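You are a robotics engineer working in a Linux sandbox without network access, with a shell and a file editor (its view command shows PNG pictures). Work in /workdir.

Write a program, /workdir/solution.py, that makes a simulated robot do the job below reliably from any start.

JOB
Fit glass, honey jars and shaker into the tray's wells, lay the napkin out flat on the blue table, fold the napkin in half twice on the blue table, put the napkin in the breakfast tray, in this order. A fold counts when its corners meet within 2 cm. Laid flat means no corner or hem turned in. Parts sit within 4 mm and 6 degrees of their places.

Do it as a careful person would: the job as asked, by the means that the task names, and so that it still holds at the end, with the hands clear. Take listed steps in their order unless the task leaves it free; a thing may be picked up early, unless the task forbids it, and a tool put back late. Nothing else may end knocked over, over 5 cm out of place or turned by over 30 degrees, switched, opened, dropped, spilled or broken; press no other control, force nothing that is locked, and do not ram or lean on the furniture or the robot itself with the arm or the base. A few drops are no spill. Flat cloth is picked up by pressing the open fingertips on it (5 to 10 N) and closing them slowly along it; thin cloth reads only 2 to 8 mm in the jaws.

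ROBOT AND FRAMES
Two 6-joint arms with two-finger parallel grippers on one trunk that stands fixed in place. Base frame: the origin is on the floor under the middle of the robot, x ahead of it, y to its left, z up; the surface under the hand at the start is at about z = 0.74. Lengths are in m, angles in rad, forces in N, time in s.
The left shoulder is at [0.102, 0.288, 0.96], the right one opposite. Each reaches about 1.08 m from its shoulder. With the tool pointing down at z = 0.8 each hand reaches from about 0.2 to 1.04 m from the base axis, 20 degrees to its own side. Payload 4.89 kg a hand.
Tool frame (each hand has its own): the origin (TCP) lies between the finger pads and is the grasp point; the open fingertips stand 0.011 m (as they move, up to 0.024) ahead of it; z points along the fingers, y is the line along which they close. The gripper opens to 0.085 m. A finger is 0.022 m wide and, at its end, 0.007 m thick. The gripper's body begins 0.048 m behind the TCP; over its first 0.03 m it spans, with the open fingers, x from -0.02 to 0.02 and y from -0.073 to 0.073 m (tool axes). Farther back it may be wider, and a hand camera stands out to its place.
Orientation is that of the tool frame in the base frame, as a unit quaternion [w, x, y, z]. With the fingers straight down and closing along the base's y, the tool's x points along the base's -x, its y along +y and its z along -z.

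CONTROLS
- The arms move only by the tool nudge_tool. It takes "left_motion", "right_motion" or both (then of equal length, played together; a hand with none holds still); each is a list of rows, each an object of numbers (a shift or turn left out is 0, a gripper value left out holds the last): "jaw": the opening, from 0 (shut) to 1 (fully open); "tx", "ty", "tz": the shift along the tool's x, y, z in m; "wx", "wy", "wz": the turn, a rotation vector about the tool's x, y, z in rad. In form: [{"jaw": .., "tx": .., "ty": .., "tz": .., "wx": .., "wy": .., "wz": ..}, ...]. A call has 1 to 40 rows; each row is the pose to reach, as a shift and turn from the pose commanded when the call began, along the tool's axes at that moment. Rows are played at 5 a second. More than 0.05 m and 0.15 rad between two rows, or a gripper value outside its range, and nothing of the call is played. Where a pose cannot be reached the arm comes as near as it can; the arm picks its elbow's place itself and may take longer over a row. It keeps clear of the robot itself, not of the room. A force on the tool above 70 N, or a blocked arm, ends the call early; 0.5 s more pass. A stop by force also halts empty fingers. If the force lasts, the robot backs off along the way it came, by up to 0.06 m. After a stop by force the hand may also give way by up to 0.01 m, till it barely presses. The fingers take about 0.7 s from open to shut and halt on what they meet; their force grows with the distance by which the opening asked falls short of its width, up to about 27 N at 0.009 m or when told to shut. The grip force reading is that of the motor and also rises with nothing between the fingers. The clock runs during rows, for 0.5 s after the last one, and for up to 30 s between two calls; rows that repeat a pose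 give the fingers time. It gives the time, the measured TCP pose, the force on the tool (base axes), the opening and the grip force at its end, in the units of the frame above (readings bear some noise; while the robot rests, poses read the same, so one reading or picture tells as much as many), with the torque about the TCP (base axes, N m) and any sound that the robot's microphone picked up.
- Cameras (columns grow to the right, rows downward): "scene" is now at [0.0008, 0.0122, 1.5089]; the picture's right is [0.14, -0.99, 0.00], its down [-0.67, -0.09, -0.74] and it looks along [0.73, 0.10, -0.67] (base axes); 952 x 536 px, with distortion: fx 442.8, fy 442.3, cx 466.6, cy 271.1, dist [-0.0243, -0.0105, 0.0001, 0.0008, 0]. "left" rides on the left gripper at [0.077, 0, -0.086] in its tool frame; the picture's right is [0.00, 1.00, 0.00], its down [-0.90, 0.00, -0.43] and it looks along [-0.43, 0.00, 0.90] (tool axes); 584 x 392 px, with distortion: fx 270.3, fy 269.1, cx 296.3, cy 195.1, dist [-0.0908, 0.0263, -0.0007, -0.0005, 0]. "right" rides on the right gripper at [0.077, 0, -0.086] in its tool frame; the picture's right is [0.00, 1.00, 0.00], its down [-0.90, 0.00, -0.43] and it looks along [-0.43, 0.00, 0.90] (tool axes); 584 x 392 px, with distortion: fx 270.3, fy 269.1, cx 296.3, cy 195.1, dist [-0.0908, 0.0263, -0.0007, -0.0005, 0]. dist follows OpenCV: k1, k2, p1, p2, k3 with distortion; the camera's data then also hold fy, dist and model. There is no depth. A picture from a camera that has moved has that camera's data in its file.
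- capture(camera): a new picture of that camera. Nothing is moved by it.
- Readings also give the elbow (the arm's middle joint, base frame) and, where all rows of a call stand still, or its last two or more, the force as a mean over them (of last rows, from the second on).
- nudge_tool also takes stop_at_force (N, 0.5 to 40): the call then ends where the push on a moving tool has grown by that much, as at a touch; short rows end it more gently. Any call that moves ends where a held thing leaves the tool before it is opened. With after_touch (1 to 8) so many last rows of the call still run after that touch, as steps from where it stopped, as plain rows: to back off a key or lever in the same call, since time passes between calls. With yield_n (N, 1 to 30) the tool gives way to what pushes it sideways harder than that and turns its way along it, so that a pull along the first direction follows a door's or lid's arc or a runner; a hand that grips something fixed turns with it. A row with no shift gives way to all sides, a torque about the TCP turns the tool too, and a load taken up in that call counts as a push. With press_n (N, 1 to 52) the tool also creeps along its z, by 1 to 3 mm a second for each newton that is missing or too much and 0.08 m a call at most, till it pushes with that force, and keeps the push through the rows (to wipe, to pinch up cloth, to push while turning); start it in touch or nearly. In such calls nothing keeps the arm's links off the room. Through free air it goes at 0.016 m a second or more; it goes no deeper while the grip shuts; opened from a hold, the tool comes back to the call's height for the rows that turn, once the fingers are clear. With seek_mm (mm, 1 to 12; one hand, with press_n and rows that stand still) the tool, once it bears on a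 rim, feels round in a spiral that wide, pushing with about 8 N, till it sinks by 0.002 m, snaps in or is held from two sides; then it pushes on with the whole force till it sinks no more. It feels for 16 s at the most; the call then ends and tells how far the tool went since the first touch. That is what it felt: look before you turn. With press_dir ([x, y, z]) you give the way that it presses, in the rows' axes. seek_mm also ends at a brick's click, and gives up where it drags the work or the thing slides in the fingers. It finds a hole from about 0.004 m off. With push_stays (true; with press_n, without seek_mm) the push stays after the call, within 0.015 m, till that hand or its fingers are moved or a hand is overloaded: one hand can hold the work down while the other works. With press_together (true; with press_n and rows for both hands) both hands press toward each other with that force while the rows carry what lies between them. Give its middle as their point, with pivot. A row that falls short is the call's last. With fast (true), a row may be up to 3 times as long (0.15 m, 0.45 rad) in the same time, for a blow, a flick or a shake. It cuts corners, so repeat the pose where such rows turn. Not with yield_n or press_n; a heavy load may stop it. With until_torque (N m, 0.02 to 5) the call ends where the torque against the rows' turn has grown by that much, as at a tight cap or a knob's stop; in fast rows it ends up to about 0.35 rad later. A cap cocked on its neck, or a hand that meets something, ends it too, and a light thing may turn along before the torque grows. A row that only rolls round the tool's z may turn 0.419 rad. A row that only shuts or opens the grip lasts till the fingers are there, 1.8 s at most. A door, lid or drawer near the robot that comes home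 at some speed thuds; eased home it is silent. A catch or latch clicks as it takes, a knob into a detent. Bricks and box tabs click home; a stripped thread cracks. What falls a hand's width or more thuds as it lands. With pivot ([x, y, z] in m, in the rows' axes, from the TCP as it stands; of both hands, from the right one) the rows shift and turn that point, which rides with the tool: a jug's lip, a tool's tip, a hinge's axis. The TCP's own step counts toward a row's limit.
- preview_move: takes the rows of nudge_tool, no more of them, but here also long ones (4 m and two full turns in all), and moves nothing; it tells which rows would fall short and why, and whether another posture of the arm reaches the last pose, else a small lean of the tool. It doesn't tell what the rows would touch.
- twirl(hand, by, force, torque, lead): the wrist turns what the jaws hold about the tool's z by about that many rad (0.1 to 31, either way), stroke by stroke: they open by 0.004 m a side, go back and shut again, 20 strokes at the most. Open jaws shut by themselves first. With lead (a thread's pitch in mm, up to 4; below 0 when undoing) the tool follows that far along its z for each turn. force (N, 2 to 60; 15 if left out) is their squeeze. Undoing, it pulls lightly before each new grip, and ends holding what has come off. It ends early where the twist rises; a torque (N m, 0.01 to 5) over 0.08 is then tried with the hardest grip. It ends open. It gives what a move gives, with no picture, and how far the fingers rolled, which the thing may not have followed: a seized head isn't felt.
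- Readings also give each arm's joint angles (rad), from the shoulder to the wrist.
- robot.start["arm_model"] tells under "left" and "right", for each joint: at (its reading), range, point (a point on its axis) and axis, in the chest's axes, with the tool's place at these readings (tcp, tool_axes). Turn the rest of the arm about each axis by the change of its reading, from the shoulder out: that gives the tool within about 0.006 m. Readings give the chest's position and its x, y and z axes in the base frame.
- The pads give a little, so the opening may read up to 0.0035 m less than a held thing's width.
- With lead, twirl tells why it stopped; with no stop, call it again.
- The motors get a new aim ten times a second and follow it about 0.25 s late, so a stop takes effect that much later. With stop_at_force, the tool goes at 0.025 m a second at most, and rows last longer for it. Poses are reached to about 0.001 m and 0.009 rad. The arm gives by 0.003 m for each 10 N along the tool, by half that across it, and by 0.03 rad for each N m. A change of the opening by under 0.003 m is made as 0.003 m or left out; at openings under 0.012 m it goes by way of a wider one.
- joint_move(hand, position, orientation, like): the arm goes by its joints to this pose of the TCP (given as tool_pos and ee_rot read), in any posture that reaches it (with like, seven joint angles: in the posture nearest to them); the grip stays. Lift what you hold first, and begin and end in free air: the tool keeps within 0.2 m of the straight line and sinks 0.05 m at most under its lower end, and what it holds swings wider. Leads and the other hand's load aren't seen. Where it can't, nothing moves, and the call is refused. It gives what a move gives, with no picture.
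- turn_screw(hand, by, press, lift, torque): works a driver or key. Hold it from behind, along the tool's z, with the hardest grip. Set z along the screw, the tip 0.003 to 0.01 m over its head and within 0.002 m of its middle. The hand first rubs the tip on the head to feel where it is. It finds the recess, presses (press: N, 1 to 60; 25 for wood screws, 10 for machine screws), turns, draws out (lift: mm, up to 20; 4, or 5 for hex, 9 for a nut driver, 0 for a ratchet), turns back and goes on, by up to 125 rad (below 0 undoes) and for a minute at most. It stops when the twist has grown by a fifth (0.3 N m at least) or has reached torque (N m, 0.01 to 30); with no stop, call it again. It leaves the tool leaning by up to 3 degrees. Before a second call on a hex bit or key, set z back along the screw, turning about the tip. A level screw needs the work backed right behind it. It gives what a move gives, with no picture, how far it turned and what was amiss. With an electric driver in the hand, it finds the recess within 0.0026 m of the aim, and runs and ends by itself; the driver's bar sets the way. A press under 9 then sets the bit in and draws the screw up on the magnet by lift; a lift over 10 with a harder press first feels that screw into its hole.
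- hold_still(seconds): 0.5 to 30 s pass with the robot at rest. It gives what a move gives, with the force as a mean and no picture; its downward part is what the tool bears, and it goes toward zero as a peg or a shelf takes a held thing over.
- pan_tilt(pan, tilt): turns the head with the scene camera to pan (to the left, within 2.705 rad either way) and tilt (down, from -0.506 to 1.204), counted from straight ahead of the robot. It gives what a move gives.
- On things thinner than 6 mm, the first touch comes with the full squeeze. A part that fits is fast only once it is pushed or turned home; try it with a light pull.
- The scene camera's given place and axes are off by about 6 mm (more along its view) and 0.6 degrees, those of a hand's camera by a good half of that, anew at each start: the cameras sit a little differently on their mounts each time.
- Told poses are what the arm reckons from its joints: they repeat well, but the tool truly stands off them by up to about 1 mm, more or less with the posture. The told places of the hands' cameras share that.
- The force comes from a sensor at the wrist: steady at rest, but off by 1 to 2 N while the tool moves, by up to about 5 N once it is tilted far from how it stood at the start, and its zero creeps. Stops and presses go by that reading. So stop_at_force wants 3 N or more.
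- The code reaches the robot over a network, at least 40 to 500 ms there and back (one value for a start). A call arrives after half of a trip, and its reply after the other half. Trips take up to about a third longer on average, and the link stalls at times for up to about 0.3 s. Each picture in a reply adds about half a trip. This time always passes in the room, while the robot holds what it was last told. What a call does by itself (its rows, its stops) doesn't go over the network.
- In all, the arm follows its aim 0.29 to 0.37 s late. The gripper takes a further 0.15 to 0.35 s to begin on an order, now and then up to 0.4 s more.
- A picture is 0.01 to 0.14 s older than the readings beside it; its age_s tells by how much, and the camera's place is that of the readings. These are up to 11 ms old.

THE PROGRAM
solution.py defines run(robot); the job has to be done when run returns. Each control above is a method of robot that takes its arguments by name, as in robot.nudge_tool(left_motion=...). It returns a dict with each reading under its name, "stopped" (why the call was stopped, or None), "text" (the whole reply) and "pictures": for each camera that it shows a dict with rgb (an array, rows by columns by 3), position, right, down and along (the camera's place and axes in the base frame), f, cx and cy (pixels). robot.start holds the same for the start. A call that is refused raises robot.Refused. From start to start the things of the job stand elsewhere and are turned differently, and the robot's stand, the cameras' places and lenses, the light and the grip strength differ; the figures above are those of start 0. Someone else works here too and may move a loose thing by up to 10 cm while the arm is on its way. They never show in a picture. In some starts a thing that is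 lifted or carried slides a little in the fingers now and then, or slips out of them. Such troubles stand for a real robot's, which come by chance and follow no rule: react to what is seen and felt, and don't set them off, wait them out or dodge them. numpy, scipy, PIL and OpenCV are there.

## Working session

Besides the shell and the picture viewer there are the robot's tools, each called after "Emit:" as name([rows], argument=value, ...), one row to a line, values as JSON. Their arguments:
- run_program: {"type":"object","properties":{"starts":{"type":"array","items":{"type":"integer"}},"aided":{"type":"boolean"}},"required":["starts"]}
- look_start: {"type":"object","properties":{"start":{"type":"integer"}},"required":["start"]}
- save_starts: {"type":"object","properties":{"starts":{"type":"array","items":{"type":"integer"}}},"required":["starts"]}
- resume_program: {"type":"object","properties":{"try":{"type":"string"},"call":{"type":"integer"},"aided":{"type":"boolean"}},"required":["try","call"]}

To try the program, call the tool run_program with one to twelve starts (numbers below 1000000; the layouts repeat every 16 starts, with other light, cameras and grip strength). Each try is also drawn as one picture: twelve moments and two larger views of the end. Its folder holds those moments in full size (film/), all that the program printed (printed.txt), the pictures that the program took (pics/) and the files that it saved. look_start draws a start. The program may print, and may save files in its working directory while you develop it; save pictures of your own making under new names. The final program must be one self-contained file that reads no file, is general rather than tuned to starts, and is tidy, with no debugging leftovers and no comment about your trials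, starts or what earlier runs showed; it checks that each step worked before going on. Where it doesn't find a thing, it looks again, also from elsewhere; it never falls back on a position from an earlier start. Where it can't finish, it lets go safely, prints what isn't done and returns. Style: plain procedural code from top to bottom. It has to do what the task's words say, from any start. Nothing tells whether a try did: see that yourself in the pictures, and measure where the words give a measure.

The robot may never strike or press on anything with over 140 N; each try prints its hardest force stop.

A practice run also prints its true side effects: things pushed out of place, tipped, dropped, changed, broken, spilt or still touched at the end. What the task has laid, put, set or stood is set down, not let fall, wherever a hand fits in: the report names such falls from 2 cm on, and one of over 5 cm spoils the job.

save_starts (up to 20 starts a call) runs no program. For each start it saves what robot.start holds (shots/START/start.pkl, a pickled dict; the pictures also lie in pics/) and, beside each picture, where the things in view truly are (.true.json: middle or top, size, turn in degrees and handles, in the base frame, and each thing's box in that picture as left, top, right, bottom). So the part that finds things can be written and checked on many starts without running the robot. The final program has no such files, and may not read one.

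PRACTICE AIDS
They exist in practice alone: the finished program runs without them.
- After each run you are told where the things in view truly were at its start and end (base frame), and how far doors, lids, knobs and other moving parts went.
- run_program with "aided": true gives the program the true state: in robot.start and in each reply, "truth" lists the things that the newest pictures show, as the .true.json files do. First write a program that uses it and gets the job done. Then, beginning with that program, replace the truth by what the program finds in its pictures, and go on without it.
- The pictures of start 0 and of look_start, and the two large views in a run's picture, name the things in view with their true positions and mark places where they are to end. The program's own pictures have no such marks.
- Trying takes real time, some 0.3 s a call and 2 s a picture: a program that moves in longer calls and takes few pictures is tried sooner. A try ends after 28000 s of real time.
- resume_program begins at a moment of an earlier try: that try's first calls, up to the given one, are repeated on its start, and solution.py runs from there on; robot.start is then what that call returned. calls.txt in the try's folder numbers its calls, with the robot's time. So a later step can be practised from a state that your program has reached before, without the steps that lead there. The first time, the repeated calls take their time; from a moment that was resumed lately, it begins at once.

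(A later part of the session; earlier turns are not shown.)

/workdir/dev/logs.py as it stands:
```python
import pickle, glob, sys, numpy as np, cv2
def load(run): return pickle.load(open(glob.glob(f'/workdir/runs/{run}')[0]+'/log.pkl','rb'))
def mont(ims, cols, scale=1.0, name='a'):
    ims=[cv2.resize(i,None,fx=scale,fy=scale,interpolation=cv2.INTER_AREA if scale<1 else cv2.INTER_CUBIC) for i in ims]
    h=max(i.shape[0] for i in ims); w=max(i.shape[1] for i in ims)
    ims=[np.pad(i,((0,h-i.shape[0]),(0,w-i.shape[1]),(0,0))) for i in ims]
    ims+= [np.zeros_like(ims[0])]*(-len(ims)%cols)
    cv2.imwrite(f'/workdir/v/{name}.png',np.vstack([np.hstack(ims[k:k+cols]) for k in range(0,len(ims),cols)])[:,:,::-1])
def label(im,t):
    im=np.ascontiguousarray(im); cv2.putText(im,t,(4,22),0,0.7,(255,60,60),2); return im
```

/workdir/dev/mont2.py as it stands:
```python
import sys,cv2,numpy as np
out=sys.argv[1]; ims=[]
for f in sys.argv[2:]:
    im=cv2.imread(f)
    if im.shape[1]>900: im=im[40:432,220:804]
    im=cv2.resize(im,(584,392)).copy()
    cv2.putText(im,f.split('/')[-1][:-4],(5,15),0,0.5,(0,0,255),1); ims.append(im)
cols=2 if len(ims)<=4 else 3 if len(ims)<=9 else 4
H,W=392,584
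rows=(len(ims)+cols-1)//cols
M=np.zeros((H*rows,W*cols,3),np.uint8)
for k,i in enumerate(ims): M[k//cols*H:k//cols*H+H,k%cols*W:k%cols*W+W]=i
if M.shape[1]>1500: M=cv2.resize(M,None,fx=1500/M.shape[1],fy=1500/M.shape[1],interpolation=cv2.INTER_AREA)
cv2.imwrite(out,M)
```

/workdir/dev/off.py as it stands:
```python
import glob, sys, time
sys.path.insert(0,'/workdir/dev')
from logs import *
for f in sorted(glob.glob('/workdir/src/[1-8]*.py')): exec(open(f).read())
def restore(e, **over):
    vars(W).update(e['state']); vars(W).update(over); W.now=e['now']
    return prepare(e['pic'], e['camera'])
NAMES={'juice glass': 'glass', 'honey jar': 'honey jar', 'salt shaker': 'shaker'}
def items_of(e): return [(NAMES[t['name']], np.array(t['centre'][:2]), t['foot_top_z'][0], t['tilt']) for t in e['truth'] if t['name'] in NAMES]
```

Emit:
run_program(starts=[0,5,9,10,11,12], aided=true)

```text
start 0: the program ran to its end; ended at 128 s after 102 calls; force stops 0; side effects: none; picture: runs/017_start0/film.png
truly, at the start (base frame, m): breakfast tray middle [0.878, 0.423, 0.755], turned -180.0 degrees; juice glass middle [0.939, 0.218, 0.783], turned -108.0 degrees; honey jar middle [0.807, 0.239, 0.77], turned -107.0 degrees; honey jar middle [0.906, 0.116, 0.77], turned -121.0 degrees; salt shaker middle [0.81, 0.12, 0.773], turned -73.0 degrees; napkin middle [0.823, -0.12, 0.759], its own corners [[0.855, -0.084, 0.74], [0.915, -0.179, 0.743], [0.846, -0.227, 0.741], [0.706, -0.003, 0.742]], 25% lying open; blue table top [0.89, 0.1, 0.74], turned 0.0 degrees; breakfast tray top [0.84, 0.423, 0.746], turned -180.0 degrees; back right burner knob middle [0.522, 0.836, 0.869], turned to 0.0 degrees (shut 0.0, open 180.0)
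truly, at the end (base frame, m): breakfast tray middle [0.878, 0.423, 0.755], turned -180.0 degrees; juice glass middle [1.0, 0.337, 0.789], turned -103.0 degrees; honey jar middle [0.999, 0.404, 0.776], turned -153.0 degrees; honey jar middle [0.999, 0.466, 0.776], turned -52.0 degrees; salt shaker middle [0.999, 0.52, 0.779], turned -15.0 degrees; napkin middle [0.823, -0.12, 0.759], its own corners [[0.855, -0.084, 0.74], [0.915, -0.179, 0.743], [0.846, -0.227, 0.741], [0.706, -0.003, 0.742]], 25% lying open; blue table top [0.89, 0.1, 0.74], turned 0.0 degrees; breakfast tray top [0.84, 0.423, 0.746], turned -180.0 degrees; burner cap middle [0.918, 0.878, 0.954], turned 0.0 degrees; burner grate middle [0.917, 0.877, 0.965], turned 0.0 degrees
truly, parts that move: back right burner knob turns from 0 (shut) to 180 (open) degrees: 0 at the start, 0 to 0 on the way, 0 at the end
items done 127.6 102

start 5: the program ran to its end; ended at 255 s after 192 calls; force stops 0; side effects: none; picture: runs/017_start5/film.png
truly, at the start (base frame, m): breakfast tray middle [0.819, 0.4, 0.755], turned -180.0 degrees; juice glass middle [0.889, 0.223, 0.783], turned -87.0 degrees; honey jar middle [0.788, 0.22, 0.77], turned -112.0 degrees; honey jar middle [0.849, 0.094, 0.77], turned -98.0 degrees; salt shaker middle [0.916, 0.119, 0.773], turned -112.0 degrees; napkin middle [0.823, -0.12, 0.759], its own corners [[0.855, -0.084, 0.74], [0.915, -0.179, 0.743], [0.846, -0.227, 0.741], [0.706, -0.003, 0.742]], 25% lying open; blue table top [0.89, 0.1, 0.74], turned 0.0 degrees; breakfast tray top [0.781, 0.4, 0.746], turned -180.0 degrees
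truly, at the end (base frame, m): breakfast tray middle [0.821, 0.391, 0.755], turned 180.0 degrees; juice glass middle [0.942, 0.303, 0.789], turned -92.0 degrees; honey jar middle [0.945, 0.381, 0.779], turned -149.0 degrees; honey jar middle [0.849, 0.094, 0.77], turned -98.0 degrees; salt shaker middle [0.916, 0.119, 0.773], turned -112.0 degrees; napkin middle [0.823, -0.12, 0.759], its own corners [[0.855, -0.084, 0.74], [0.915, -0.179, 0.743], [0.846, -0.227, 0.741], [0.706, -0.003, 0.742]], 25% lying open; blue table top [0.89, 0.1, 0.74], turned 0.0 degrees; breakfast tray top [0.783, 0.391, 0.746], turned 180.0 degrees
truly, parts that move: back right burner knob turns from 0 (shut) to 180 (open) degrees: 0 at the start, 0 to 0 on the way, 0 at the end
GIVEUP the honey jar is not in its well

start 9: the program ran to its end; ended at 139 s after 109 calls; force stops 0; side effects: none; picture: runs/017_start9/film.png
truly, at the start (base frame, m): breakfast tray middle [0.835, 0.414, 0.755], turned 178.0 degrees; juice glass middle [0.907, 0.229, 0.783], turned -87.0 degrees; honey jar middle [0.769, 0.229, 0.77], turned -97.0 degrees; honey jar middle [0.925, 0.145, 0.77], turned -122.0 degrees; salt shaker middle [0.882, 0.056, 0.773], turned -97.0 degrees; napkin middle [0.823, -0.12, 0.759], its own corners [[0.855, -0.084, 0.74], [0.915, -0.179, 0.743], [0.846, -0.227, 0.741], [0.706, -0.003, 0.742]], 25% lying open; blue table top [0.89, 0.1, 0.74], turned 0.0 degrees; breakfast tray top [0.797, 0.415, 0.746], turned 178.0 degrees
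truly, at the end (base frame, m): breakfast tray middle [0.835, 0.414, 0.755], turned 178.0 degrees; juice glass middle [0.953, 0.324, 0.789], turned -81.0 degrees; honey jar middle [0.955, 0.392, 0.776], turned -142.0 degrees; honey jar middle [0.957, 0.452, 0.776], turned -54.0 degrees; salt shaker middle [0.959, 0.507, 0.779], turned -14.0 degrees; napkin middle [0.823, -0.12, 0.759], its own corners [[0.855, -0.084, 0.74], [0.915, -0.179, 0.743], [0.846, -0.227, 0.741], [0.706, -0.003, 0.742]], 25% lying open; blue table top [0.89, 0.1, 0.74], turned 0.0 degrees; breakfast tray top [0.797, 0.415, 0.746], turned 178.0 degrees; burner cap middle [0.918, 0.878, 0.954], turned 0.0 degrees; burner grate middle [0.917, 0.877, 0.965], turned 0.0 degrees
truly, parts that move: back right burner knob turns from 0 (shut) to 180 (open) degrees: 0 at the start, 0 to 0 on the way, 0 at the end
items done 139.2 109

start 10: the program ran to its end; ended at 132 s after 103 calls; force stops 0; side effects: none; picture: runs/017_start10/film.png
truly, at the start (base frame, m): breakfast tray middle [0.849, 0.423, 0.755], turned 179.0 degrees; juice glass middle [0.928, 0.219, 0.783], turned -78.0 degrees; honey jar middle [0.786, 0.233, 0.77], turned -89.0 degrees; honey jar middle [0.88, 0.125, 0.77], turned -86.0 degrees; salt shaker middle [0.804, 0.103, 0.773], turned -109.0 degrees; napkin middle [0.823, -0.12, 0.759], its own corners [[0.855, -0.084, 0.74], [0.915, -0.179, 0.743], [0.846, -0.227, 0.741], [0.706, -0.003, 0.742]], 25% lying open; blue table top [0.89, 0.1, 0.74], turned 0.0 degrees; breakfast tray top [0.811, 0.423, 0.746], turned 179.0 degrees
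truly, at the end (base frame, m): breakfast tray middle [0.849, 0.423, 0.755], turned 179.0 degrees; juice glass middle [0.97, 0.335, 0.789], turned -72.0 degrees; honey jar middle [0.969, 0.401, 0.776], turned -135.0 degrees; honey jar middle [0.97, 0.463, 0.776], turned -12.0 degrees; salt shaker middle [0.97, 0.519, 0.779], turned -23.0 degrees; napkin middle [0.823, -0.12, 0.759], its own corners [[0.855, -0.084, 0.74], [0.915, -0.179, 0.743], [0.846, -0.227, 0.741], [0.706, -0.003, 0.742]], 25% lying open; blue table top [0.89, 0.1, 0.74], turned 0.0 degrees; breakfast tray top [0.811, 0.423, 0.746], turned 179.0 degrees; burner cap middle [0.918, 0.878, 0.954], turned 0.0 degrees; burner grate middle [0.917, 0.877, 0.965], turned 0.0 degrees
truly, parts that move: back right burner knob turns from 0 (shut) to 180 (open) degrees: 0 at the start, 0 to 0 on the way, 0 at the end
items done 131.4 103

start 11: the program ran to its end; ended at 147 s after 100 calls; force stops 0; side effects: none; picture: runs/017_start11/film.png
truly, at the start (base frame, m): breakfast tray middle [0.807, 0.425, 0.755], turned -180.0 degrees; juice glass middle [0.916, 0.215, 0.783], turned -68.0 degrees; honey jar middle [0.751, 0.196, 0.77], turned -76.0 degrees; honey jar middle [0.927, 0.135, 0.77], turned -78.0 degrees; salt shaker middle [0.861, 0.067, 0.773], turned -66.0 degrees; napkin middle [0.823, -0.12, 0.759], its own corners [[0.855, -0.084, 0.74], [0.915, -0.179, 0.743], [0.846, -0.227, 0.741], [0.706, -0.003, 0.742]], 25% lying open; blue table top [0.89, 0.1, 0.74], turned 0.0 degrees; breakfast tray top [0.769, 0.424, 0.746], turned -180.0 degrees
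truly, at the end (base frame, m): breakfast tray middle [0.807, 0.425, 0.755], turned -180.0 degrees; juice glass middle [0.929, 0.339, 0.789], turned -56.0 degrees; honey jar middle [0.927, 0.405, 0.776], turned -116.0 degrees; honey jar middle [0.926, 0.467, 0.776], turned -116.0 degrees; salt shaker middle [0.925, 0.524, 0.779], turned 26.0 degrees; napkin middle [0.823, -0.12, 0.759], its own corners [[0.855, -0.084, 0.74], [0.915, -0.179, 0.743], [0.846, -0.227, 0.741], [0.706, -0.003, 0.742]], 25% lying open; blue table top [0.89, 0.1, 0.74], turned 0.0 degrees; breakfast tray top [0.769, 0.424, 0.746], turned -180.0 degrees; burner cap middle [0.918, 0.878, 0.954], turned 0.0 degrees; burner grate middle [0.917, 0.877, 0.965], turned 0.0 degrees; burner cap middle [0.685, 0.878, 0.954], turned 0.0 degrees; burner grate middle [0.684, 0.877, 0.965], turned 0.0 degrees
truly, parts that move: back right burner knob turns from 0 (shut) to 180 (open) degrees: 0 at the start, 0 to 0 on the way, 0 at the end
items done 146.1 100

start 12: the program ran to its end; ended at 248 s after 158 calls; force stops 0; side effects: none; picture: runs/017_start12/film.png
truly, at the start (base frame, m): breakfast tray middle [0.855, 0.424, 0.755], turned -179.0 degrees; juice glass middle [0.898, 0.229, 0.783], turned -100.0 degrees; honey jar middle [0.807, 0.215, 0.77], turned -91.0 degrees; honey jar middle [0.904, 0.089, 0.77], turned -142.0 degrees; salt shaker middle [0.784, 0.147, 0.773], turned -65.0 degrees; napkin middle [0.823, -0.12, 0.759], its own corners [[0.855, -0.084, 0.74], [0.915, -0.179, 0.743], [0.846, -0.227, 0.741], [0.706, -0.003, 0.742]], 25% lying open; blue table top [0.89, 0.1, 0.74], turned 0.0 degrees; breakfast tray top [0.817, 0.423, 0.746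], turned -179.0 degrees
truly, at the end (base frame, m): breakfast tray middle [0.855, 0.424, 0.755], turned -179.0 degrees; juice glass middle [0.978, 0.339, 0.789], turned -94.0 degrees; honey jar middle [0.974, 0.407, 0.776], turned -107.0 degrees; honey jar middle [0.975, 0.468, 0.776], turned -65.0 degrees; salt shaker middle [0.779, 0.198, 0.755], turned 8.0 degrees; napkin middle [0.823, -0.12, 0.759], its own corners [[0.855, -0.084, 0.74], [0.915, -0.179, 0.743], [0.846, -0.227, 0.741], [0.706, -0.003, 0.742]], 25% lying open; blue table top [0.89, 0.1, 0.74], turned 0.0 degrees; breakfast tray top [0.817, 0.423, 0.746], turned -179.0 degrees; burner grate middle [0.917, 0.877, 0.965], turned 0.0 degrees
truly, parts that move: back right burner knob turns from 0 (shut) to 180 (open) degrees: 0 at the start, 0 to 0 on the way, 0 at the end; front right burner knob turns from 0 (shut) to 180 (open) degrees: 0 at the start, 0 to 0 on the way, 0 at the end
GIVEUP the shaker is not in its well
```

```bash
cd /workdir; sed -E 's/napkin open.*//; s/stopped in row ([0-9]+) \(left hand\)/STOP\1/' runs/017_start5/dev.txt | cut -c1-200 | sed -n 36,80p; echo; sed -E 's/napkin open.*//; s/stopped in row ([0-9]+) \(left hand\)/STOP\1/' runs/017_start12/dev.txt | cut -c1-220 | sed -n 78,104p
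```

```text
[35] nudge 1 bring_foot t 41.0  l [0.9358, 0.3158, 0.8573] w 0.0568 
[36] nudge 10 lower_foot t 42.8 {'stop_at_force': 5} l [0.9359, 0.3159, 0.8491] w 0.0568 STOP6: the force on the tool changed by as much as was asked; the commanded pose now li
[37] nudge 2 insert_thing t 47.3 {'press_n': 8, 'seek_mm': 6, 'press_dir': [-0.39250635139730744, -0.007041549140810975, 0.9197223389145611]} l [0.9353, 0.3183, 0.8408] w 0.0564 STOP2: it sank and bea
[38] nudge 5 lower_foot t 48.5 {'stop_at_force': 5} l [0.9351, 0.3183, 0.8407] w 0.0564 STOP3: the force on the tool changed by as much as was asked; the commanded pose now li
[39] nudge 1 set_jaws t 49.8  l [0.936, 0.3184, 0.8406] w 0.0629 
[40] nudge 1 let_go t 50.8  l [0.9355, 0.3185, 0.8789] w 0.0629 
[41] PIC 17 left fit_into_well break [0.819, 0.4] z 0.74; juice [0.938, 0.318] z 0.744 TILT 9; honey [0.788, 0.22] z 0.74; honey [0.849, 0.094] z 0.74; salt  [0.916, 0.119] z 0.74; 
[42] PIC 18 scene find_tray<fit_into_well break [0.819, 0.4] z 0.74; juice [0.938, 0.318] z 0.744 TILT 9; honey [0.788, 0.22] z 0.74; honey [0.849, 0.094] z 0.74; salt  [0.916, 0.119] z 0.74; 
[43] nudge 5 find_tray t 53.1  l [0.7706, 0.4006, 0.9676] w 0.0848 
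[44] PIC 19 left find_tray<fit_into_well break [0.819, 0.4] z 0.74; juice [0.938, 0.318] z 0.744 TILT 9; honey [0.788, 0.22] z 0.74; honey [0.849, 0.094] z 0.74; salt  [0.916, 0.119] z 0.74; 
[45] nudge 5 fit_into_well t 55.1  l [0.8944, 0.3188, 0.8454] w 0.0848 
[46] PIC 20 left fit_into_well break [0.819, 0.4] z 0.74; juice [0.938, 0.318] z 0.744 TILT 9; honey [0.788, 0.22] z 0.74; honey [0.849, 0.094] z 0.74; salt  [0.916, 0.119] z 0.74; 
[47] nudge 7 survey t 57.4  l [0.8175, 0.0677, 0.9551] w 0.0848 
[48] PIC 21 left survey<fit_into_well break [0.819, 0.4] z 0.74; juice [0.938, 0.318] z 0.744 TILT 9; honey [0.788, 0.22] z 0.74; honey [0.849, 0.094] z 0.74; salt  [0.916, 0.119] z 0.74; 
[49] nudge 6 survey t 60.0  l [0.6267, 0.169, 0.956] w 0.0848 
[50] PIC 22 left survey<fit_into_well break [0.819, 0.4] z 0.74; juice [0.938, 0.318] z 0.744 TILT 9; honey [0.788, 0.22] z 0.74; honey [0.849, 0.094] z 0.74; salt  [0.916, 0.119] z 0.74; 
[51] nudge 9 fit_into_well t 63.2  l [0.9387, 0.3248, 0.9283] w 0.0848 
[52] nudge 2 grasp_thing t 64.4  l [0.9402, 0.3258, 0.875] w 0.076 
[53] PIC 23 left grasp_thing<fit_into_well break [0.819, 0.4] z 0.74; juice [0.938, 0.318] z 0.744 TILT 9; honey [0.788, 0.22] z 0.74; honey [0.849, 0.094] z 0.74; salt  [0.916, 0.119] z 0.74; 
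[54] nudge 1 grasp_thing t 65.4  l [0.9328, 0.3254, 0.854] w 0.076 
[55] nudge 1 grasp_thing t 67.8 {'stop_at_force': 6} l [0.9337, 0.3247, 0.8137] w 0.076 
[56] PIC 24 left grasp_thing<fit_into_well break [0.819, 0.4] z 0.74; juice [0.938, 0.318] z 0.744 TILT 9; honey [0.788, 0.22] z 0.74; honey [0.849, 0.094] z 0.74; salt  [0.916, 0.119] z 0.74; 
[57] nudge 1 set_jaws t 69.9  l [0.9334, 0.3246, 0.8139] w 0.0556 
[58] nudge 5 fit_into_well t 71.6  l [0.8645, 0.3314, 0.8559] w 0.0556 
[59] PIC 25 left insert_thing<fit_into_well break [0.819, 0.401] z 0.74; juice [0.87, 0.326] z 0.786 TILT 6; honey [0.788, 0.22] z 0.74; honey [0.849, 0.094] z 0.74; salt  [0.916, 0.119] z 0.74; 
[60] nudge 2 bring_foot t 72.9  l [0.9396, 0.3178, 0.8562] w 0.0556 
[61] nudge 1 bring_foot t 73.8  l [0.9395, 0.3182, 0.8557] w 0.0556 
[62] PIC 26 left insert_thing<fit_into_well break [0.819, 0.401] z 0.74; juice [0.945, 0.313] z 0.786 TILT 7; honey [0.788, 0.22] z 0.74; honey [0.849, 0.094] z 0.74; salt  [0.916, 0.119] z 0.74; 
[63] nudge 1 bring_foot t 75.0  l [0.9395, 0.3167, 0.8399] w 0.0556 
[64] nudge 1 bring_foot t 75.9  l [0.9396, 0.3167, 0.8394] w 0.0556 
[65] PIC 27 left insert_thing<fit_into_well break [0.819, 0.401] z 0.74; juice [0.945, 0.312] z 0.77 TILT 6; honey [0.788, 0.22] z 0.74; honey [0.849, 0.094] z 0.74; salt  [0.916, 0.119] z 0.74; 
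[66] nudge 10 lower_foot t 77.9 {'stop_at_force': 5} l [0.9397, 0.3166, 0.8266] w 0.0556 STOP6: the force on the tool changed by as much as was asked; the commanded pose now li
[67] nudge 2 insert_thing t 92.3 {'press_n': 8, 'seek_mm': 6, 'press_dir': [-0.3896284512214034, -0.003437839243995572, 0.9209657166584122]} l [0.9367, 0.3198, 0.8136] w 0.0556 STOP2: it sank and bear
[68] nudge 2 lower_foot t 93.7 {'stop_at_force': 5} l [0.9368, 0.3197, 0.8136] w 0.0556 STOP2: the force on the tool changed by as much as was asked; the commanded pose now li
[69] nudge 1 set_jaws t 95.4  l [0.9368, 0.3197, 0.8137] w 0.0631 
[70] nudge 2 let_go t 96.6  l [0.9365, 0.3197, 0.8795] w 0.0631 
[71] PIC 28 left fit_into_well break [0.822, 0.398] z 0.74; juice [0.944, 0.312] z 0.746; honey [0.788, 0.22] z 0.74; honey [0.849, 0.094] z 0.74; salt  [0.916, 0.119] z 0.74; 
[72] PIC 29 scene find_tray<fit_into_well break [0.822, 0.398] z 0.74; juice [0.944, 0.312] z 0.746; honey [0.788, 0.22] z 0.74; honey [0.849, 0.094] z 0.74; salt  [0.916, 0.119] z 0.74; 
[73] nudge 5 find_tray t 98.7  l [0.7707, 0.402, 0.9663] w 0.0853 
[74] PIC 30 left find_tray<fit_into_well break [0.822, 0.398] z 0.74; juice [0.944, 0.312] z 0.746; honey [0.788, 0.22] z 0.74; honey [0.849, 0.094] z 0.74; salt  [0.916, 0.119] z 0.74; 
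[75] nudge 5 fit_into_well t 100.8  l [0.8973, 0.3175, 0.8448] w 0.0853 
[76] PIC 31 left fit_into_well break [0.822, 0.398] z 0.74; juice [0.944, 0.312] z 0.746; honey [0.788, 0.22] z 0.74; honey [0.849, 0.094] z 0.74; salt  [0.916, 0.119] z 0.74; 
[77] nudge 7 survey t 103.0  l [0.7166, 0.1454, 0.9551] w 0.0853 
[78] PIC 32 left survey<fit_into_well break [0.822, 0.398] z 0.74; juice [0.944, 0.312] z 0.746; honey [0.788, 0.22] z 0.74; honey [0.849, 0.094] z 0.74; salt  [0.916, 0.119] z 0.74; 
[79] nudge 3 fit_into_well t 105.0  l [0.7866, 0.2217, 0.9313] w 0.0853 

[77] nudge 10 lower_foot t 130.6 {'stop_at_force': 5} l [0.9739, 0.469, 0.7986] w 0.0412 STOP10: the force on the tool changed by as much as was asked; the commanded pose now l
[78] nudge 1 set_jaws t 133.0  l [0.974, 0.4682, 0.7972] w 0.0476 
[79] nudge 2 let_go t 134.4  l [0.9741, 0.468, 0.8795] w 0.0476 
[80] PIC 31 left fit_into_well break [0.855, 0.424] z 0.74; juice [0.978, 0.339] z 0.746; honey [0.974, 0.407] z 0.746; honey [0.975, 0.468] z 0.746; salt  [0.784, 0.147] z 0.74; 
[81] nudge 10 survey t 138.2  l [0.7114, 0.1611, 0.9541] w 0.0851 
[82] PIC 32 left survey<fit_into_well break [0.855, 0.424] z 0.74; juice [0.978, 0.339] z 0.746; honey [0.974, 0.407] z 0.746; honey [0.975, 0.468] z 0.746; salt  [0.784, 0.147] z 0.74; 
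[83] nudge 2 fit_into_well t 140.8  l [0.7857, 0.1505, 0.9287] w 0.0851 
[84] nudge 2 grasp_thing t 142.2  l [0.7849, 0.1506, 0.8746] w 0.0484 
[85] PIC 33 left grasp_thing<fit_into_well break [0.855, 0.424] z 0.74; juice [0.978, 0.339] z 0.746; honey [0.974, 0.407] z 0.746; honey [0.975, 0.468] z 0.746; salt  [0.784, 0.147] z 0.74; 
[86] nudge 1 grasp_thing t 144.0  l [0.7831, 0.1481, 0.8338] w 0.0484 
[87] nudge 1 grasp_thing t 146.6 {'stop_at_force': 6} l [0.7841, 0.1486, 0.7936] w 0.0484 
[88] PIC 34 left grasp_thing<fit_into_well break [0.855, 0.424] z 0.74; juice [0.978, 0.339] z 0.746; honey [0.974, 0.407] z 0.746; honey [0.975, 0.468] z 0.746; salt  [0.784, 0.147] z 0.74; 
[89] nudge 1 set_jaws t 149.6  l [0.784, 0.1486, 0.7937] w 0.03 
[90] nudge 15 fit_into_well t 151.3  l [0.8065, 0.2159, 0.8416] w 0.0 STOP5: the held thing left the tool; the commanded pose is now the measured one
[91] nudge 1 set_jaws t 153.1  l [0.8065, 0.216, 0.8418] w 0.0347 
[92] nudge 1 let_go t 154.3  l [0.8063, 0.2162, 0.8789] w 0.0347 
[93] PIC 35 left fit_into_well break [0.855, 0.424] z 0.74; juice [0.978, 0.339] z 0.746; honey [0.974, 0.407] z 0.746; honey [0.975, 0.468] z 0.746; salt  [0.779, 0.198] z 0.734 TILT 90; 
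[94] PIC 36 scene find_tray<fit_into_well break [0.855, 0.424] z 0.74; juice [0.978, 0.339] z 0.746; honey [0.974, 0.407] z 0.746; honey [0.975, 0.468] z 0.746; salt  [0.779, 0.198] z 0.734 TILT 90; 
[95] nudge 6 find_tray t 158.0  l [0.7969, 0.4125, 0.9644] w 0.0848 
[96] PIC 37 left find_tray<fit_into_well break [0.855, 0.424] z 0.74; juice [0.978, 0.339] z 0.746; honey [0.974, 0.407] z 0.746; honey [0.975, 0.468] z 0.746; salt  [0.779, 0.198] z 0.734 TILT 90; 
[97] nudge 5 fit_into_well t 160.7  l [0.9297, 0.5145, 0.8459] w 0.0848 
[98] PIC 38 left fit_into_well break [0.855, 0.424] z 0.74; juice [0.978, 0.339] z 0.746; honey [0.974, 0.407] z 0.746; honey [0.975, 0.468] z 0.746; salt  [0.779, 0.198] z 0.734 TILT 90; 
[99] nudge 11 survey t 164.5  l [0.8117, 0.0833, 0.953] w 0.0848 
[100] PIC 39 left survey<fit_into_well break [0.855, 0.424] z 0.74; juice [0.978, 0.339] z 0.746; honey [0.974, 0.407] z 0.746; honey [0.975, 0.468] z 0.746; salt  [0.779, 0.198] z 0.734 TILT 90; 
[101] nudge 6 fit_into_well t 167.8  l [0.7614, 0.3153, 0.929] w 0.0848 
[102] nudge 2 grasp_thing t 169.2  l [0.7615, 0.3146, 0.8733] w 0.0479 
[103] PIC 40 left grasp_thing<fit_into_well break [0.855, 0.424] z 0.74; juice [0.978, 0.339] z 0.746; honey [0.974, 0.407] z 0.746; honey [0.975, 0.468] z 0.746; salt  [0.779, 0.198] z 0.734 TILT 90; 
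```

```bash
cd /workdir; sed -E 's/napkin open.*//; s/stopped in row ([0-9]+) \(left hand\)/STOP\1/; s/honey \[0.849, 0.094\] z 0.74; salt.*//; s/<fit_into_well//' runs/017_start5/dev.txt | cut -c1-170 | sed -n '25,35p;81,118p'; cd dev; python3 - <<'E'
from off import *
L=load('017_start5')
mont([label(L[i]['pic']['rgb'].copy(),str(i)) for i in (13,14,15,16,17,28,34,36,37)],3,0.75)
E
```

```text
[24] PIC 13 left grasp_thing break [0.819, 0.4] z 0.74; juice [0.889, 0.223] z 0.74; honey [0.788, 0.22] z 0.74; 
[25] nudge 1 set_jaws t 31.8  l [0.8875, 0.2242, 0.8085] w 0.0568 
[26] nudge 7 fit_into_well t 34.5  l [0.865, 0.3313, 0.8557] w 0.0568 
[27] PIC 14 left insert_thing break [0.819, 0.4] z 0.74; juice [0.869, 0.328] z 0.765 TILT 4; honey [0.788, 0.22] z 0.74; 
[28] nudge 2 bring_foot t 36.0  l [0.9367, 0.3155, 0.8759] w 0.0568 
[29] nudge 1 bring_foot t 37.0  l [0.9367, 0.3152, 0.8763] w 0.0568 
[30] PIC 15 left insert_thing break [0.819, 0.4] z 0.74; juice [0.941, 0.312] z 0.785 TILT 3; honey [0.788, 0.22] z 0.74; 
[31] nudge 1 bring_foot t 38.0  l [0.9359, 0.3152, 0.8583] w 0.0568 
[32] nudge 1 bring_foot t 39.0  l [0.937, 0.3148, 0.8577] w 0.0568 
[33] PIC 16 left insert_thing break [0.819, 0.4] z 0.74; juice [0.941, 0.312] z 0.766 TILT 3; honey [0.788, 0.22] z 0.74; 
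[34] nudge 1 bring_foot t 40.0  l [0.937, 0.3148, 0.8575] w 0.0568 
[80] nudge 2 grasp_thing t 106.8  l [0.7868, 0.2218, 0.8745] w 0.0601 
[81] PIC 33 left grasp_thing break [0.822, 0.398] z 0.74; juice [0.944, 0.312] z 0.746; honey [0.788, 0.22] z 0.74; 
[82] nudge 1 grasp_thing t 107.9  l [0.7884, 0.2215, 0.8339] w 0.0601 
[83] nudge 1 grasp_thing t 110.2 {'stop_at_force': 6} l [0.7876, 0.2217, 0.792] w 0.0601 
[84] PIC 34 left grasp_thing break [0.822, 0.398] z 0.74; juice [0.944, 0.312] z 0.746; honey [0.788, 0.22] z 0.74; 
[85] nudge 1 set_jaws t 112.3  l [0.7875, 0.2218, 0.7922] w 0.0407 
[86] nudge 9 fit_into_well t 114.9  l [0.8659, 0.3805, 0.8413] w 0.0412 
[87] PIC 35 left insert_thing break [0.822, 0.398] z 0.74; juice [0.944, 0.312] z 0.746; honey [0.864, 0.371] z 0.76 TILT 18; 
[88] nudge 2 bring_foot t 116.2  l [0.941, 0.3834, 0.863] w 0.0412 
[89] nudge 1 bring_foot t 117.2  l [0.9409, 0.3835, 0.8635] w 0.0412 
[90] PIC 36 left insert_thing break [0.822, 0.398] z 0.74; juice [0.944, 0.312] z 0.746; honey [0.939, 0.375] z 0.782 TILT 18; 
[91] nudge 1 bring_foot t 118.2  l [0.9409, 0.3836, 0.8454] w 0.0412 
[92] nudge 1 bring_foot t 119.2  l [0.942, 0.3835, 0.8449] w 0.0412 
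[93] PIC 37 left insert_thing break [0.822, 0.398] z 0.74; juice [0.944, 0.312] z 0.746; honey [0.94, 0.375] z 0.763 TILT 18; 
[94] nudge 1 bring_foot t 120.3  l [0.941, 0.3844, 0.8448] w 0.0412 
[95] nudge 1 bring_foot t 121.3  l [0.9413, 0.3831, 0.8447] w 0.0412 
[96] nudge 10 lower_foot t 123.2 {'stop_at_force': 5} l [0.9416, 0.3835, 0.8349] w 0.0412 STOP7: the force on the tool changed by as much as was asked; the commanded pose
[97] nudge 2 insert_thing t 140.5 {'press_n': 8, 'seek_mm': 6, 'press_dir': [-0.3837797031311711, 0.0022077681843406805, 0.9234220406857276]} l [0.9389, 0.3903, 0.8275] w
[98] nudge 4 lower_foot t 141.7 {'stop_at_force': 5} l [0.9389, 0.3913, 0.8265] w 0.0412 STOP3: the force on the tool changed by as much as was asked; the commanded pose 
[99] nudge 1 set_jaws t 143.1  l [0.9388, 0.3892, 0.8265] w 0.0468 
[100] nudge 2 let_go t 144.2  l [0.9385, 0.3895, 0.8801] w 0.0468 
[101] PIC 38 left fit_into_well break [0.821, 0.391] z 0.74; juice [0.942, 0.303] z 0.746; honey [0.942, 0.382] z 0.739 TILT 38; 
[102] PIC 39 scene find_tray break [0.821, 0.391] z 0.74; juice [0.942, 0.303] z 0.746; honey [0.942, 0.382] z 0.739 TILT 38; 
[103] nudge 8 find_tray t 147.2  l [0.7696, 0.397, 0.9662] w 0.0848 
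[104] PIC 40 left find_tray break [0.821, 0.391] z 0.74; juice [0.942, 0.303] z 0.746; honey [0.942, 0.382] z 0.739 TILT 38; 
[105] nudge 5 fit_into_well t 149.2  l [0.8961, 0.3752, 0.8443] w 0.0848 
[106] PIC 41 left fit_into_well break [0.821, 0.391] z 0.74; juice [0.942, 0.303] z 0.746; honey [0.942, 0.382] z 0.739 TILT 38; 
[107] nudge 9 survey t 151.9  l [0.8171, 0.0599, 0.957] w 0.0848 
[108] PIC 42 left survey break [0.821, 0.391] z 0.74; juice [0.942, 0.303] z 0.746; honey [0.942, 0.382] z 0.739 TILT 38; 
[109] nudge 6 survey t 154.3  l [0.6274, 0.1595, 0.9552] w 0.0848 
[110] PIC 43 left survey break [0.821, 0.391] z 0.74; juice [0.942, 0.303] z 0.746; honey [0.942, 0.382] z 0.739 TILT 38; 
[111] nudge 6 survey t 157.0  l [0.7455, 0.3347, 0.9569] w 0.0848 
[112] PIC 44 left survey break [0.821, 0.391] z 0.74; juice [0.942, 0.303] z 0.746; honey [0.942, 0.382] z 0.739 TILT 38; 
[113] nudge 5 fit_into_well t 159.4  l [0.9405, 0.3982, 0.9296] w 0.0848 
[114] nudge 2 grasp_thing t 160.5  l [0.9407, 0.401, 0.8753] w 0.0601 
[115] PIC 45 left grasp_thing break [0.821, 0.391] z 0.74; juice [0.942, 0.303] z 0.746; honey [0.942, 0.382] z 0.739 TILT 38; 
[116] nudge 1 grasp_thing t 161.9  l [0.9423, 0.3974, 0.8394] w 0.0601 
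[117] nudge 1 grasp_thing t 164.2 {'stop_at_force': 6} l [0.9423, 0.3971, 0.8091] w 0.0601 STOP1: the force on the tool changed by as much as was asked; the commanded pos
```

View /workdir/v/a.png

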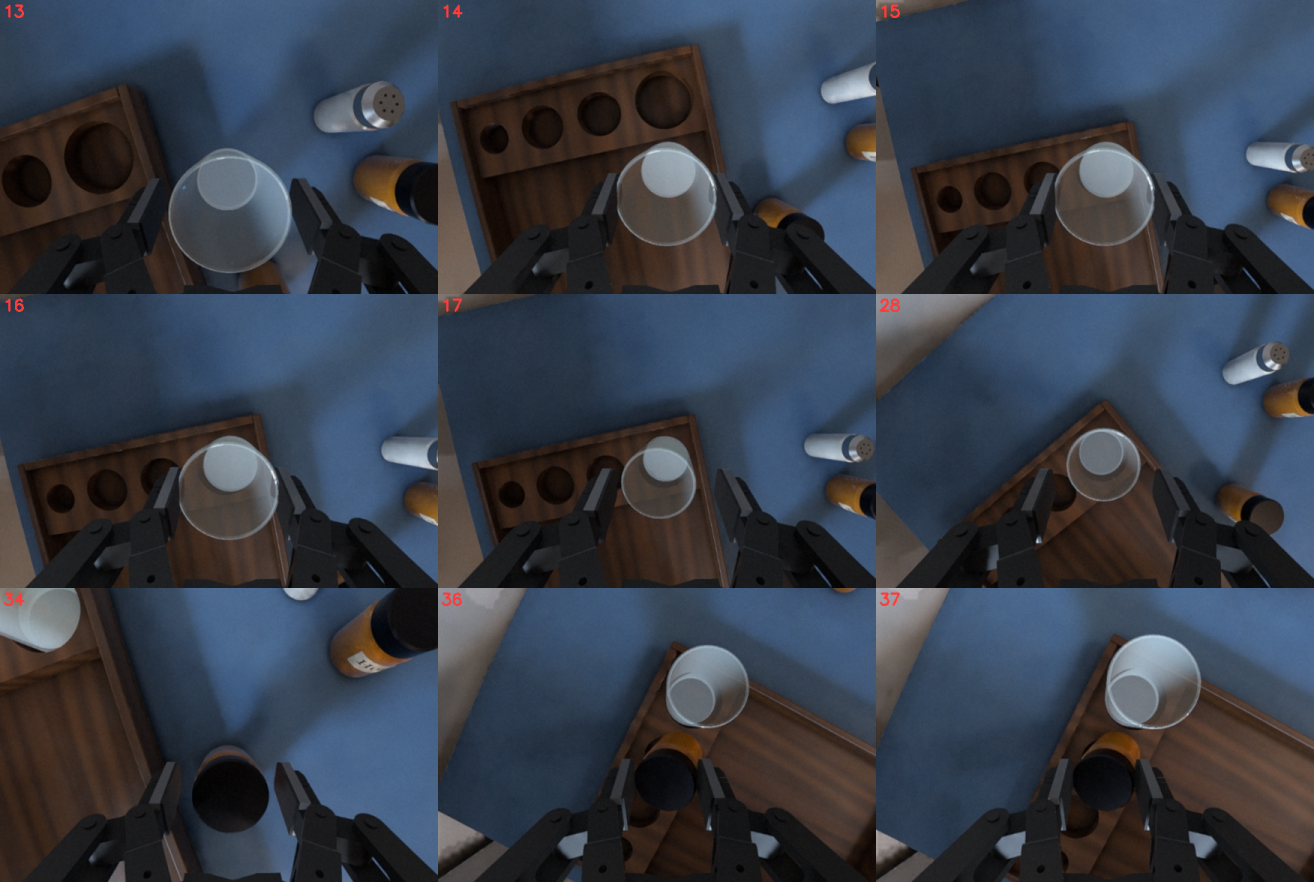

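```bash
cd /workdir; for f in e6 e7 e8 e9 e10; do echo "--- $f"; cat dev/$f.py; done; cat dev/vis.py dev/last.sh
```

```text
--- e6
def run(robot):
    init(robot)
    # closing along the AB hem
    e = np.array([0.81, -0.58]); n = np.array([-0.58, -0.81])
    A = np.array([0.706, -0.003])
    pinch1('left', A + e * 0.04 + n * 0.016, flat_ori(-n), w=0.06, js=list(np.linspace(0.056, 0.012, 12)) + [0.006, 0, 0])
    snap('left'); napkin()
    gr = diag_grip([0.846, -0.227], [-0.45, 0.89], 0.020)
    pinch1('right', *gr, w=0.026, js=[0.022, 0.018, 0.014, 0.009, 0.004, 0, 0])
    snap('right'); napkin()
    gl = pose('left')
    RL, RR = flat_ori([0, 1]), flat_ori([-1, -1])
    r = path2(dict(left=[([*gl[0][:2], 0.88], gl[1]), ([0.78, 0.04, 1.15], RL)], right=[([*gr[0], 0.88], gr[1]), ([0.78, -0.19, 1.15], RR)]))
    snap('scene'); napkin()
--- e7
def run(robot):
    init(robot)
    t = 0.45
    RL, RR = flat_ori([0, 1], t), flat_ori([-1, -1], t)
    go(v=0.03, left=([0.86, 0.0, 1.13], RL), right=([0.86, -0.26, 1.13], RR))
    for k in range(6):
        go(v=0.01, left=([0.86, 0.01 + 0.005 * k, 1.13], RL), right=([0.86, -0.27 - 0.005 * k, 1.13], RR))
        r = note(robot.hold_still(seconds=0.5)); print('T', round(0.28 + 0.01 * k, 3), r['left_mean force'], r['right_mean force'])
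        d = r['right_mean force'][1] - r['left_mean force'][1]
        if k == 0: d0 = d
        if d - d0 > 3: break
    snap('scene'); napkin()
    yl, yr = pose('left')[0][1] - 0.002, pose('right')[0][1] + 0.002
    RL0, RR0 = flat_ori([0, 1]), flat_ori([-1, -1])
    path2(dict(left=[([0.90, yl, 1.13], RL), ([0.64, yl, 0.80], RL0), ([0.625, yl, 0.772], RL0)], right=[([0.90, yr, 1.13], RR), ([0.64, yr, 0.80], RR0), ([0.625, yr, 0.772], RR0)]), v=0.02)
    snap('scene'); napkin()
    release(['left', 'right'])
    snap('left'); overview()
--- e8
def run(robot):
    init(robot)
    yl, yr = 0.02, -0.30
    def W(x, z, t): return ([x, yl, z], flat_ori([0, 1], t)), ([x, yr, z], flat_ori([-1, -1], t))
    ws = [W(0.53, 1.15, 0), W(0.53, 0.82, 0), W(0.62, 0.79, 0), W(0.80, 0.785, 0.2), W(0.96, 0.775, 0.45)]
    path2(dict(left=[w[0] for w in ws], right=[w[1] for w in ws]), v=0.03)
    snap('scene'); napkin()
    release(['left', 'right'])
    snap('left'); snap('right'); overview()
--- e9
def run(robot):
    init(robot)
    yl, yr = 0.025, -0.305
    def W(x, z, t): return ([x, yl, z], flat_ori([0, 1], t)), ([x, yr, z], flat_ori([-1, -1], t))
    ws = [W(0.80, 1.15, 0.3), W(1.0, 1.14, 0.9)]
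    path2(dict(left=[w[0] for w in ws], right=[w[1] for w in ws]), v=0.03)
    snap('scene'); napkin()
    ws = [W(0.95, 1.09, 0.7), W(0.75, 0.90, 0.2), W(0.67, 0.79, 0), W(0.645, 0.772, 0)]
    path2(dict(left=[w[0] for w in ws], right=[w[1] for w in ws]), v=0.03)
    snap('scene'); napkin()
    release(['left', 'right'])
    overview()
--- e10
def trial(h, xy, ang, w, f, step, tilt=0.0, z=0.74, twist=0.0):
    R = flat_ori([-np.cos(ang), -np.sin(ang)]) @ ry(tilt)
    tip = np.interp(w, [0, 0.02, 0.04, 0.06, 0.085], [0.0245, 0.0245, 0.023, 0.0195, 0.011])
    p = np.array([*xy, z + 0.003 + 0.011 * abs(np.sin(tilt))]) - R[:, 2] * tip
    go(**{h: (p + [0, 0, 0.03], R, w / 0.085)})
    go(**{h: (p, R)})
    js = list(np.arange(w - step, 0.003, -step)) + [0, 0]
    p, R = pose(h)
    c0 = S['last']['clock']
    play({h: [(p, R, w / 0.085)] * 3 + [(p, R @ rz(twist * (k + 1) / len(js)), j / 0.085) for k, j in enumerate(js)]}, press_n=f)
    print('TRIAL', np.round(xy, 2), 'ang', ang, 'w', w, 'f', f, 'step', step, 'tilt', tilt, 'twist', twist, '->', S['last'][h + '_width'], 'z', S['last'][h + '_tool_pos'][2], 't %.1f' % (S['last']['clock'] - c0))
    p, R = pose(h)
    play({h: [(p, R, w / 0.085)]}, press_n=3)
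    go(**{h: (p + [0, 0, 0.03], R)})
def run(robot):
    init(robot)
    spots = [(x, y) for x in (0.73, 0.795, 0.86) for y in (-0.25, -0.18, -0.11, -0.04)]
    T = [(0, 0.03, 7, 0.004), (1.57, 0.03, 7, 0.004), (0.78, 0.03, 7, 0.004), (0, 0.03, 3, 0.004), (0, 0.03, 12, 0.004), (0, 0.03, 7, 0.03),
         (0, 0.03, 7, 0.004, 0.4), (0, 0.03, 3, 0.004, 0.4), (0, 0.045, 7, 0.005), (1.57, 0.045, 3, 0.005), (0, 0.06, 7, 0.006), (1.57, 0.085, 7, 0.008)]
    for s, t in zip(spots, T): trial('right', s, *t)
    overview()
import numpy as np, cv2, pickle, json
from scipy.spatial.transform import Rotation as Rot
def axes(p): return np.array([p['right'], p['down'], p['along']]).T
def project(p, X):
    X = np.asarray(X, float); c = (X - p['position']) @ axes(p)
    z = np.maximum(c[..., 2], 1e-3); x = c[..., 0] / z; y = c[..., 1] / z
    k1, k2, p1, p2, k3 = p['dist']; r2 = np.minimum(x * x + y * y, 4); s = 1 + r2 * (k1 + r2 * (k2 + r2 * k3))
    return np.stack([p['cx'] + p['f'] * (x * s + 2 * p1 * x * y + p2 * (r2 + 2 * x * x)), p['cy'] + p['fy'] * (y * s + p1 * (r2 + 2 * y * y) + 2 * p2 * x * y)], -1)
def rays(p, uv):
    K = np.array([[p['f'], 0, p['cx']], [0, p['fy'], p['cy']], [0, 0, 1]])
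    n = cv2.undistortPoints(np.asarray(uv, float).reshape(-1, 1, 2), K, np.array(p['dist'])).reshape(-1, 2)
    return np.c_[n, np.ones(len(n))] @ axes(p).T
def onplane(p, uv, z):
    d = rays(p, uv); return p['position'] + d * ((z - p['position'][2]) / d[:, 2:])
def load(f):
    p = json.load(open(f[:-4] + '.json')); p = {k: np.array(v) if isinstance(v, list) else v for k, v in p.items()}
    p['rgb'] = cv2.imread(f)[:, :, ::-1].copy(); return p
def toolpose(r, h):
    q = r[h + '_ee_rot']; return np.array(r[h + '_tool_pos']), Rot.from_quat([q[1], q[2], q[3], q[0]]).as_matrix()
#!/bin/bash
# montage of the pictures of the newest (or given) run
R=${1:-$(ls -d /workdir/runs/* | tail -1)}
echo $R; date
cut -c1-${W:-260} $R/printed.txt | grep -v '^snap' | sed 's/\[\] //; s/None //' | tail -${N:-60}
python3 /workdir/dev/mont2.py /workdir/v/a.png $(ls $R/pics/*.png | grep -v '/000_')
```

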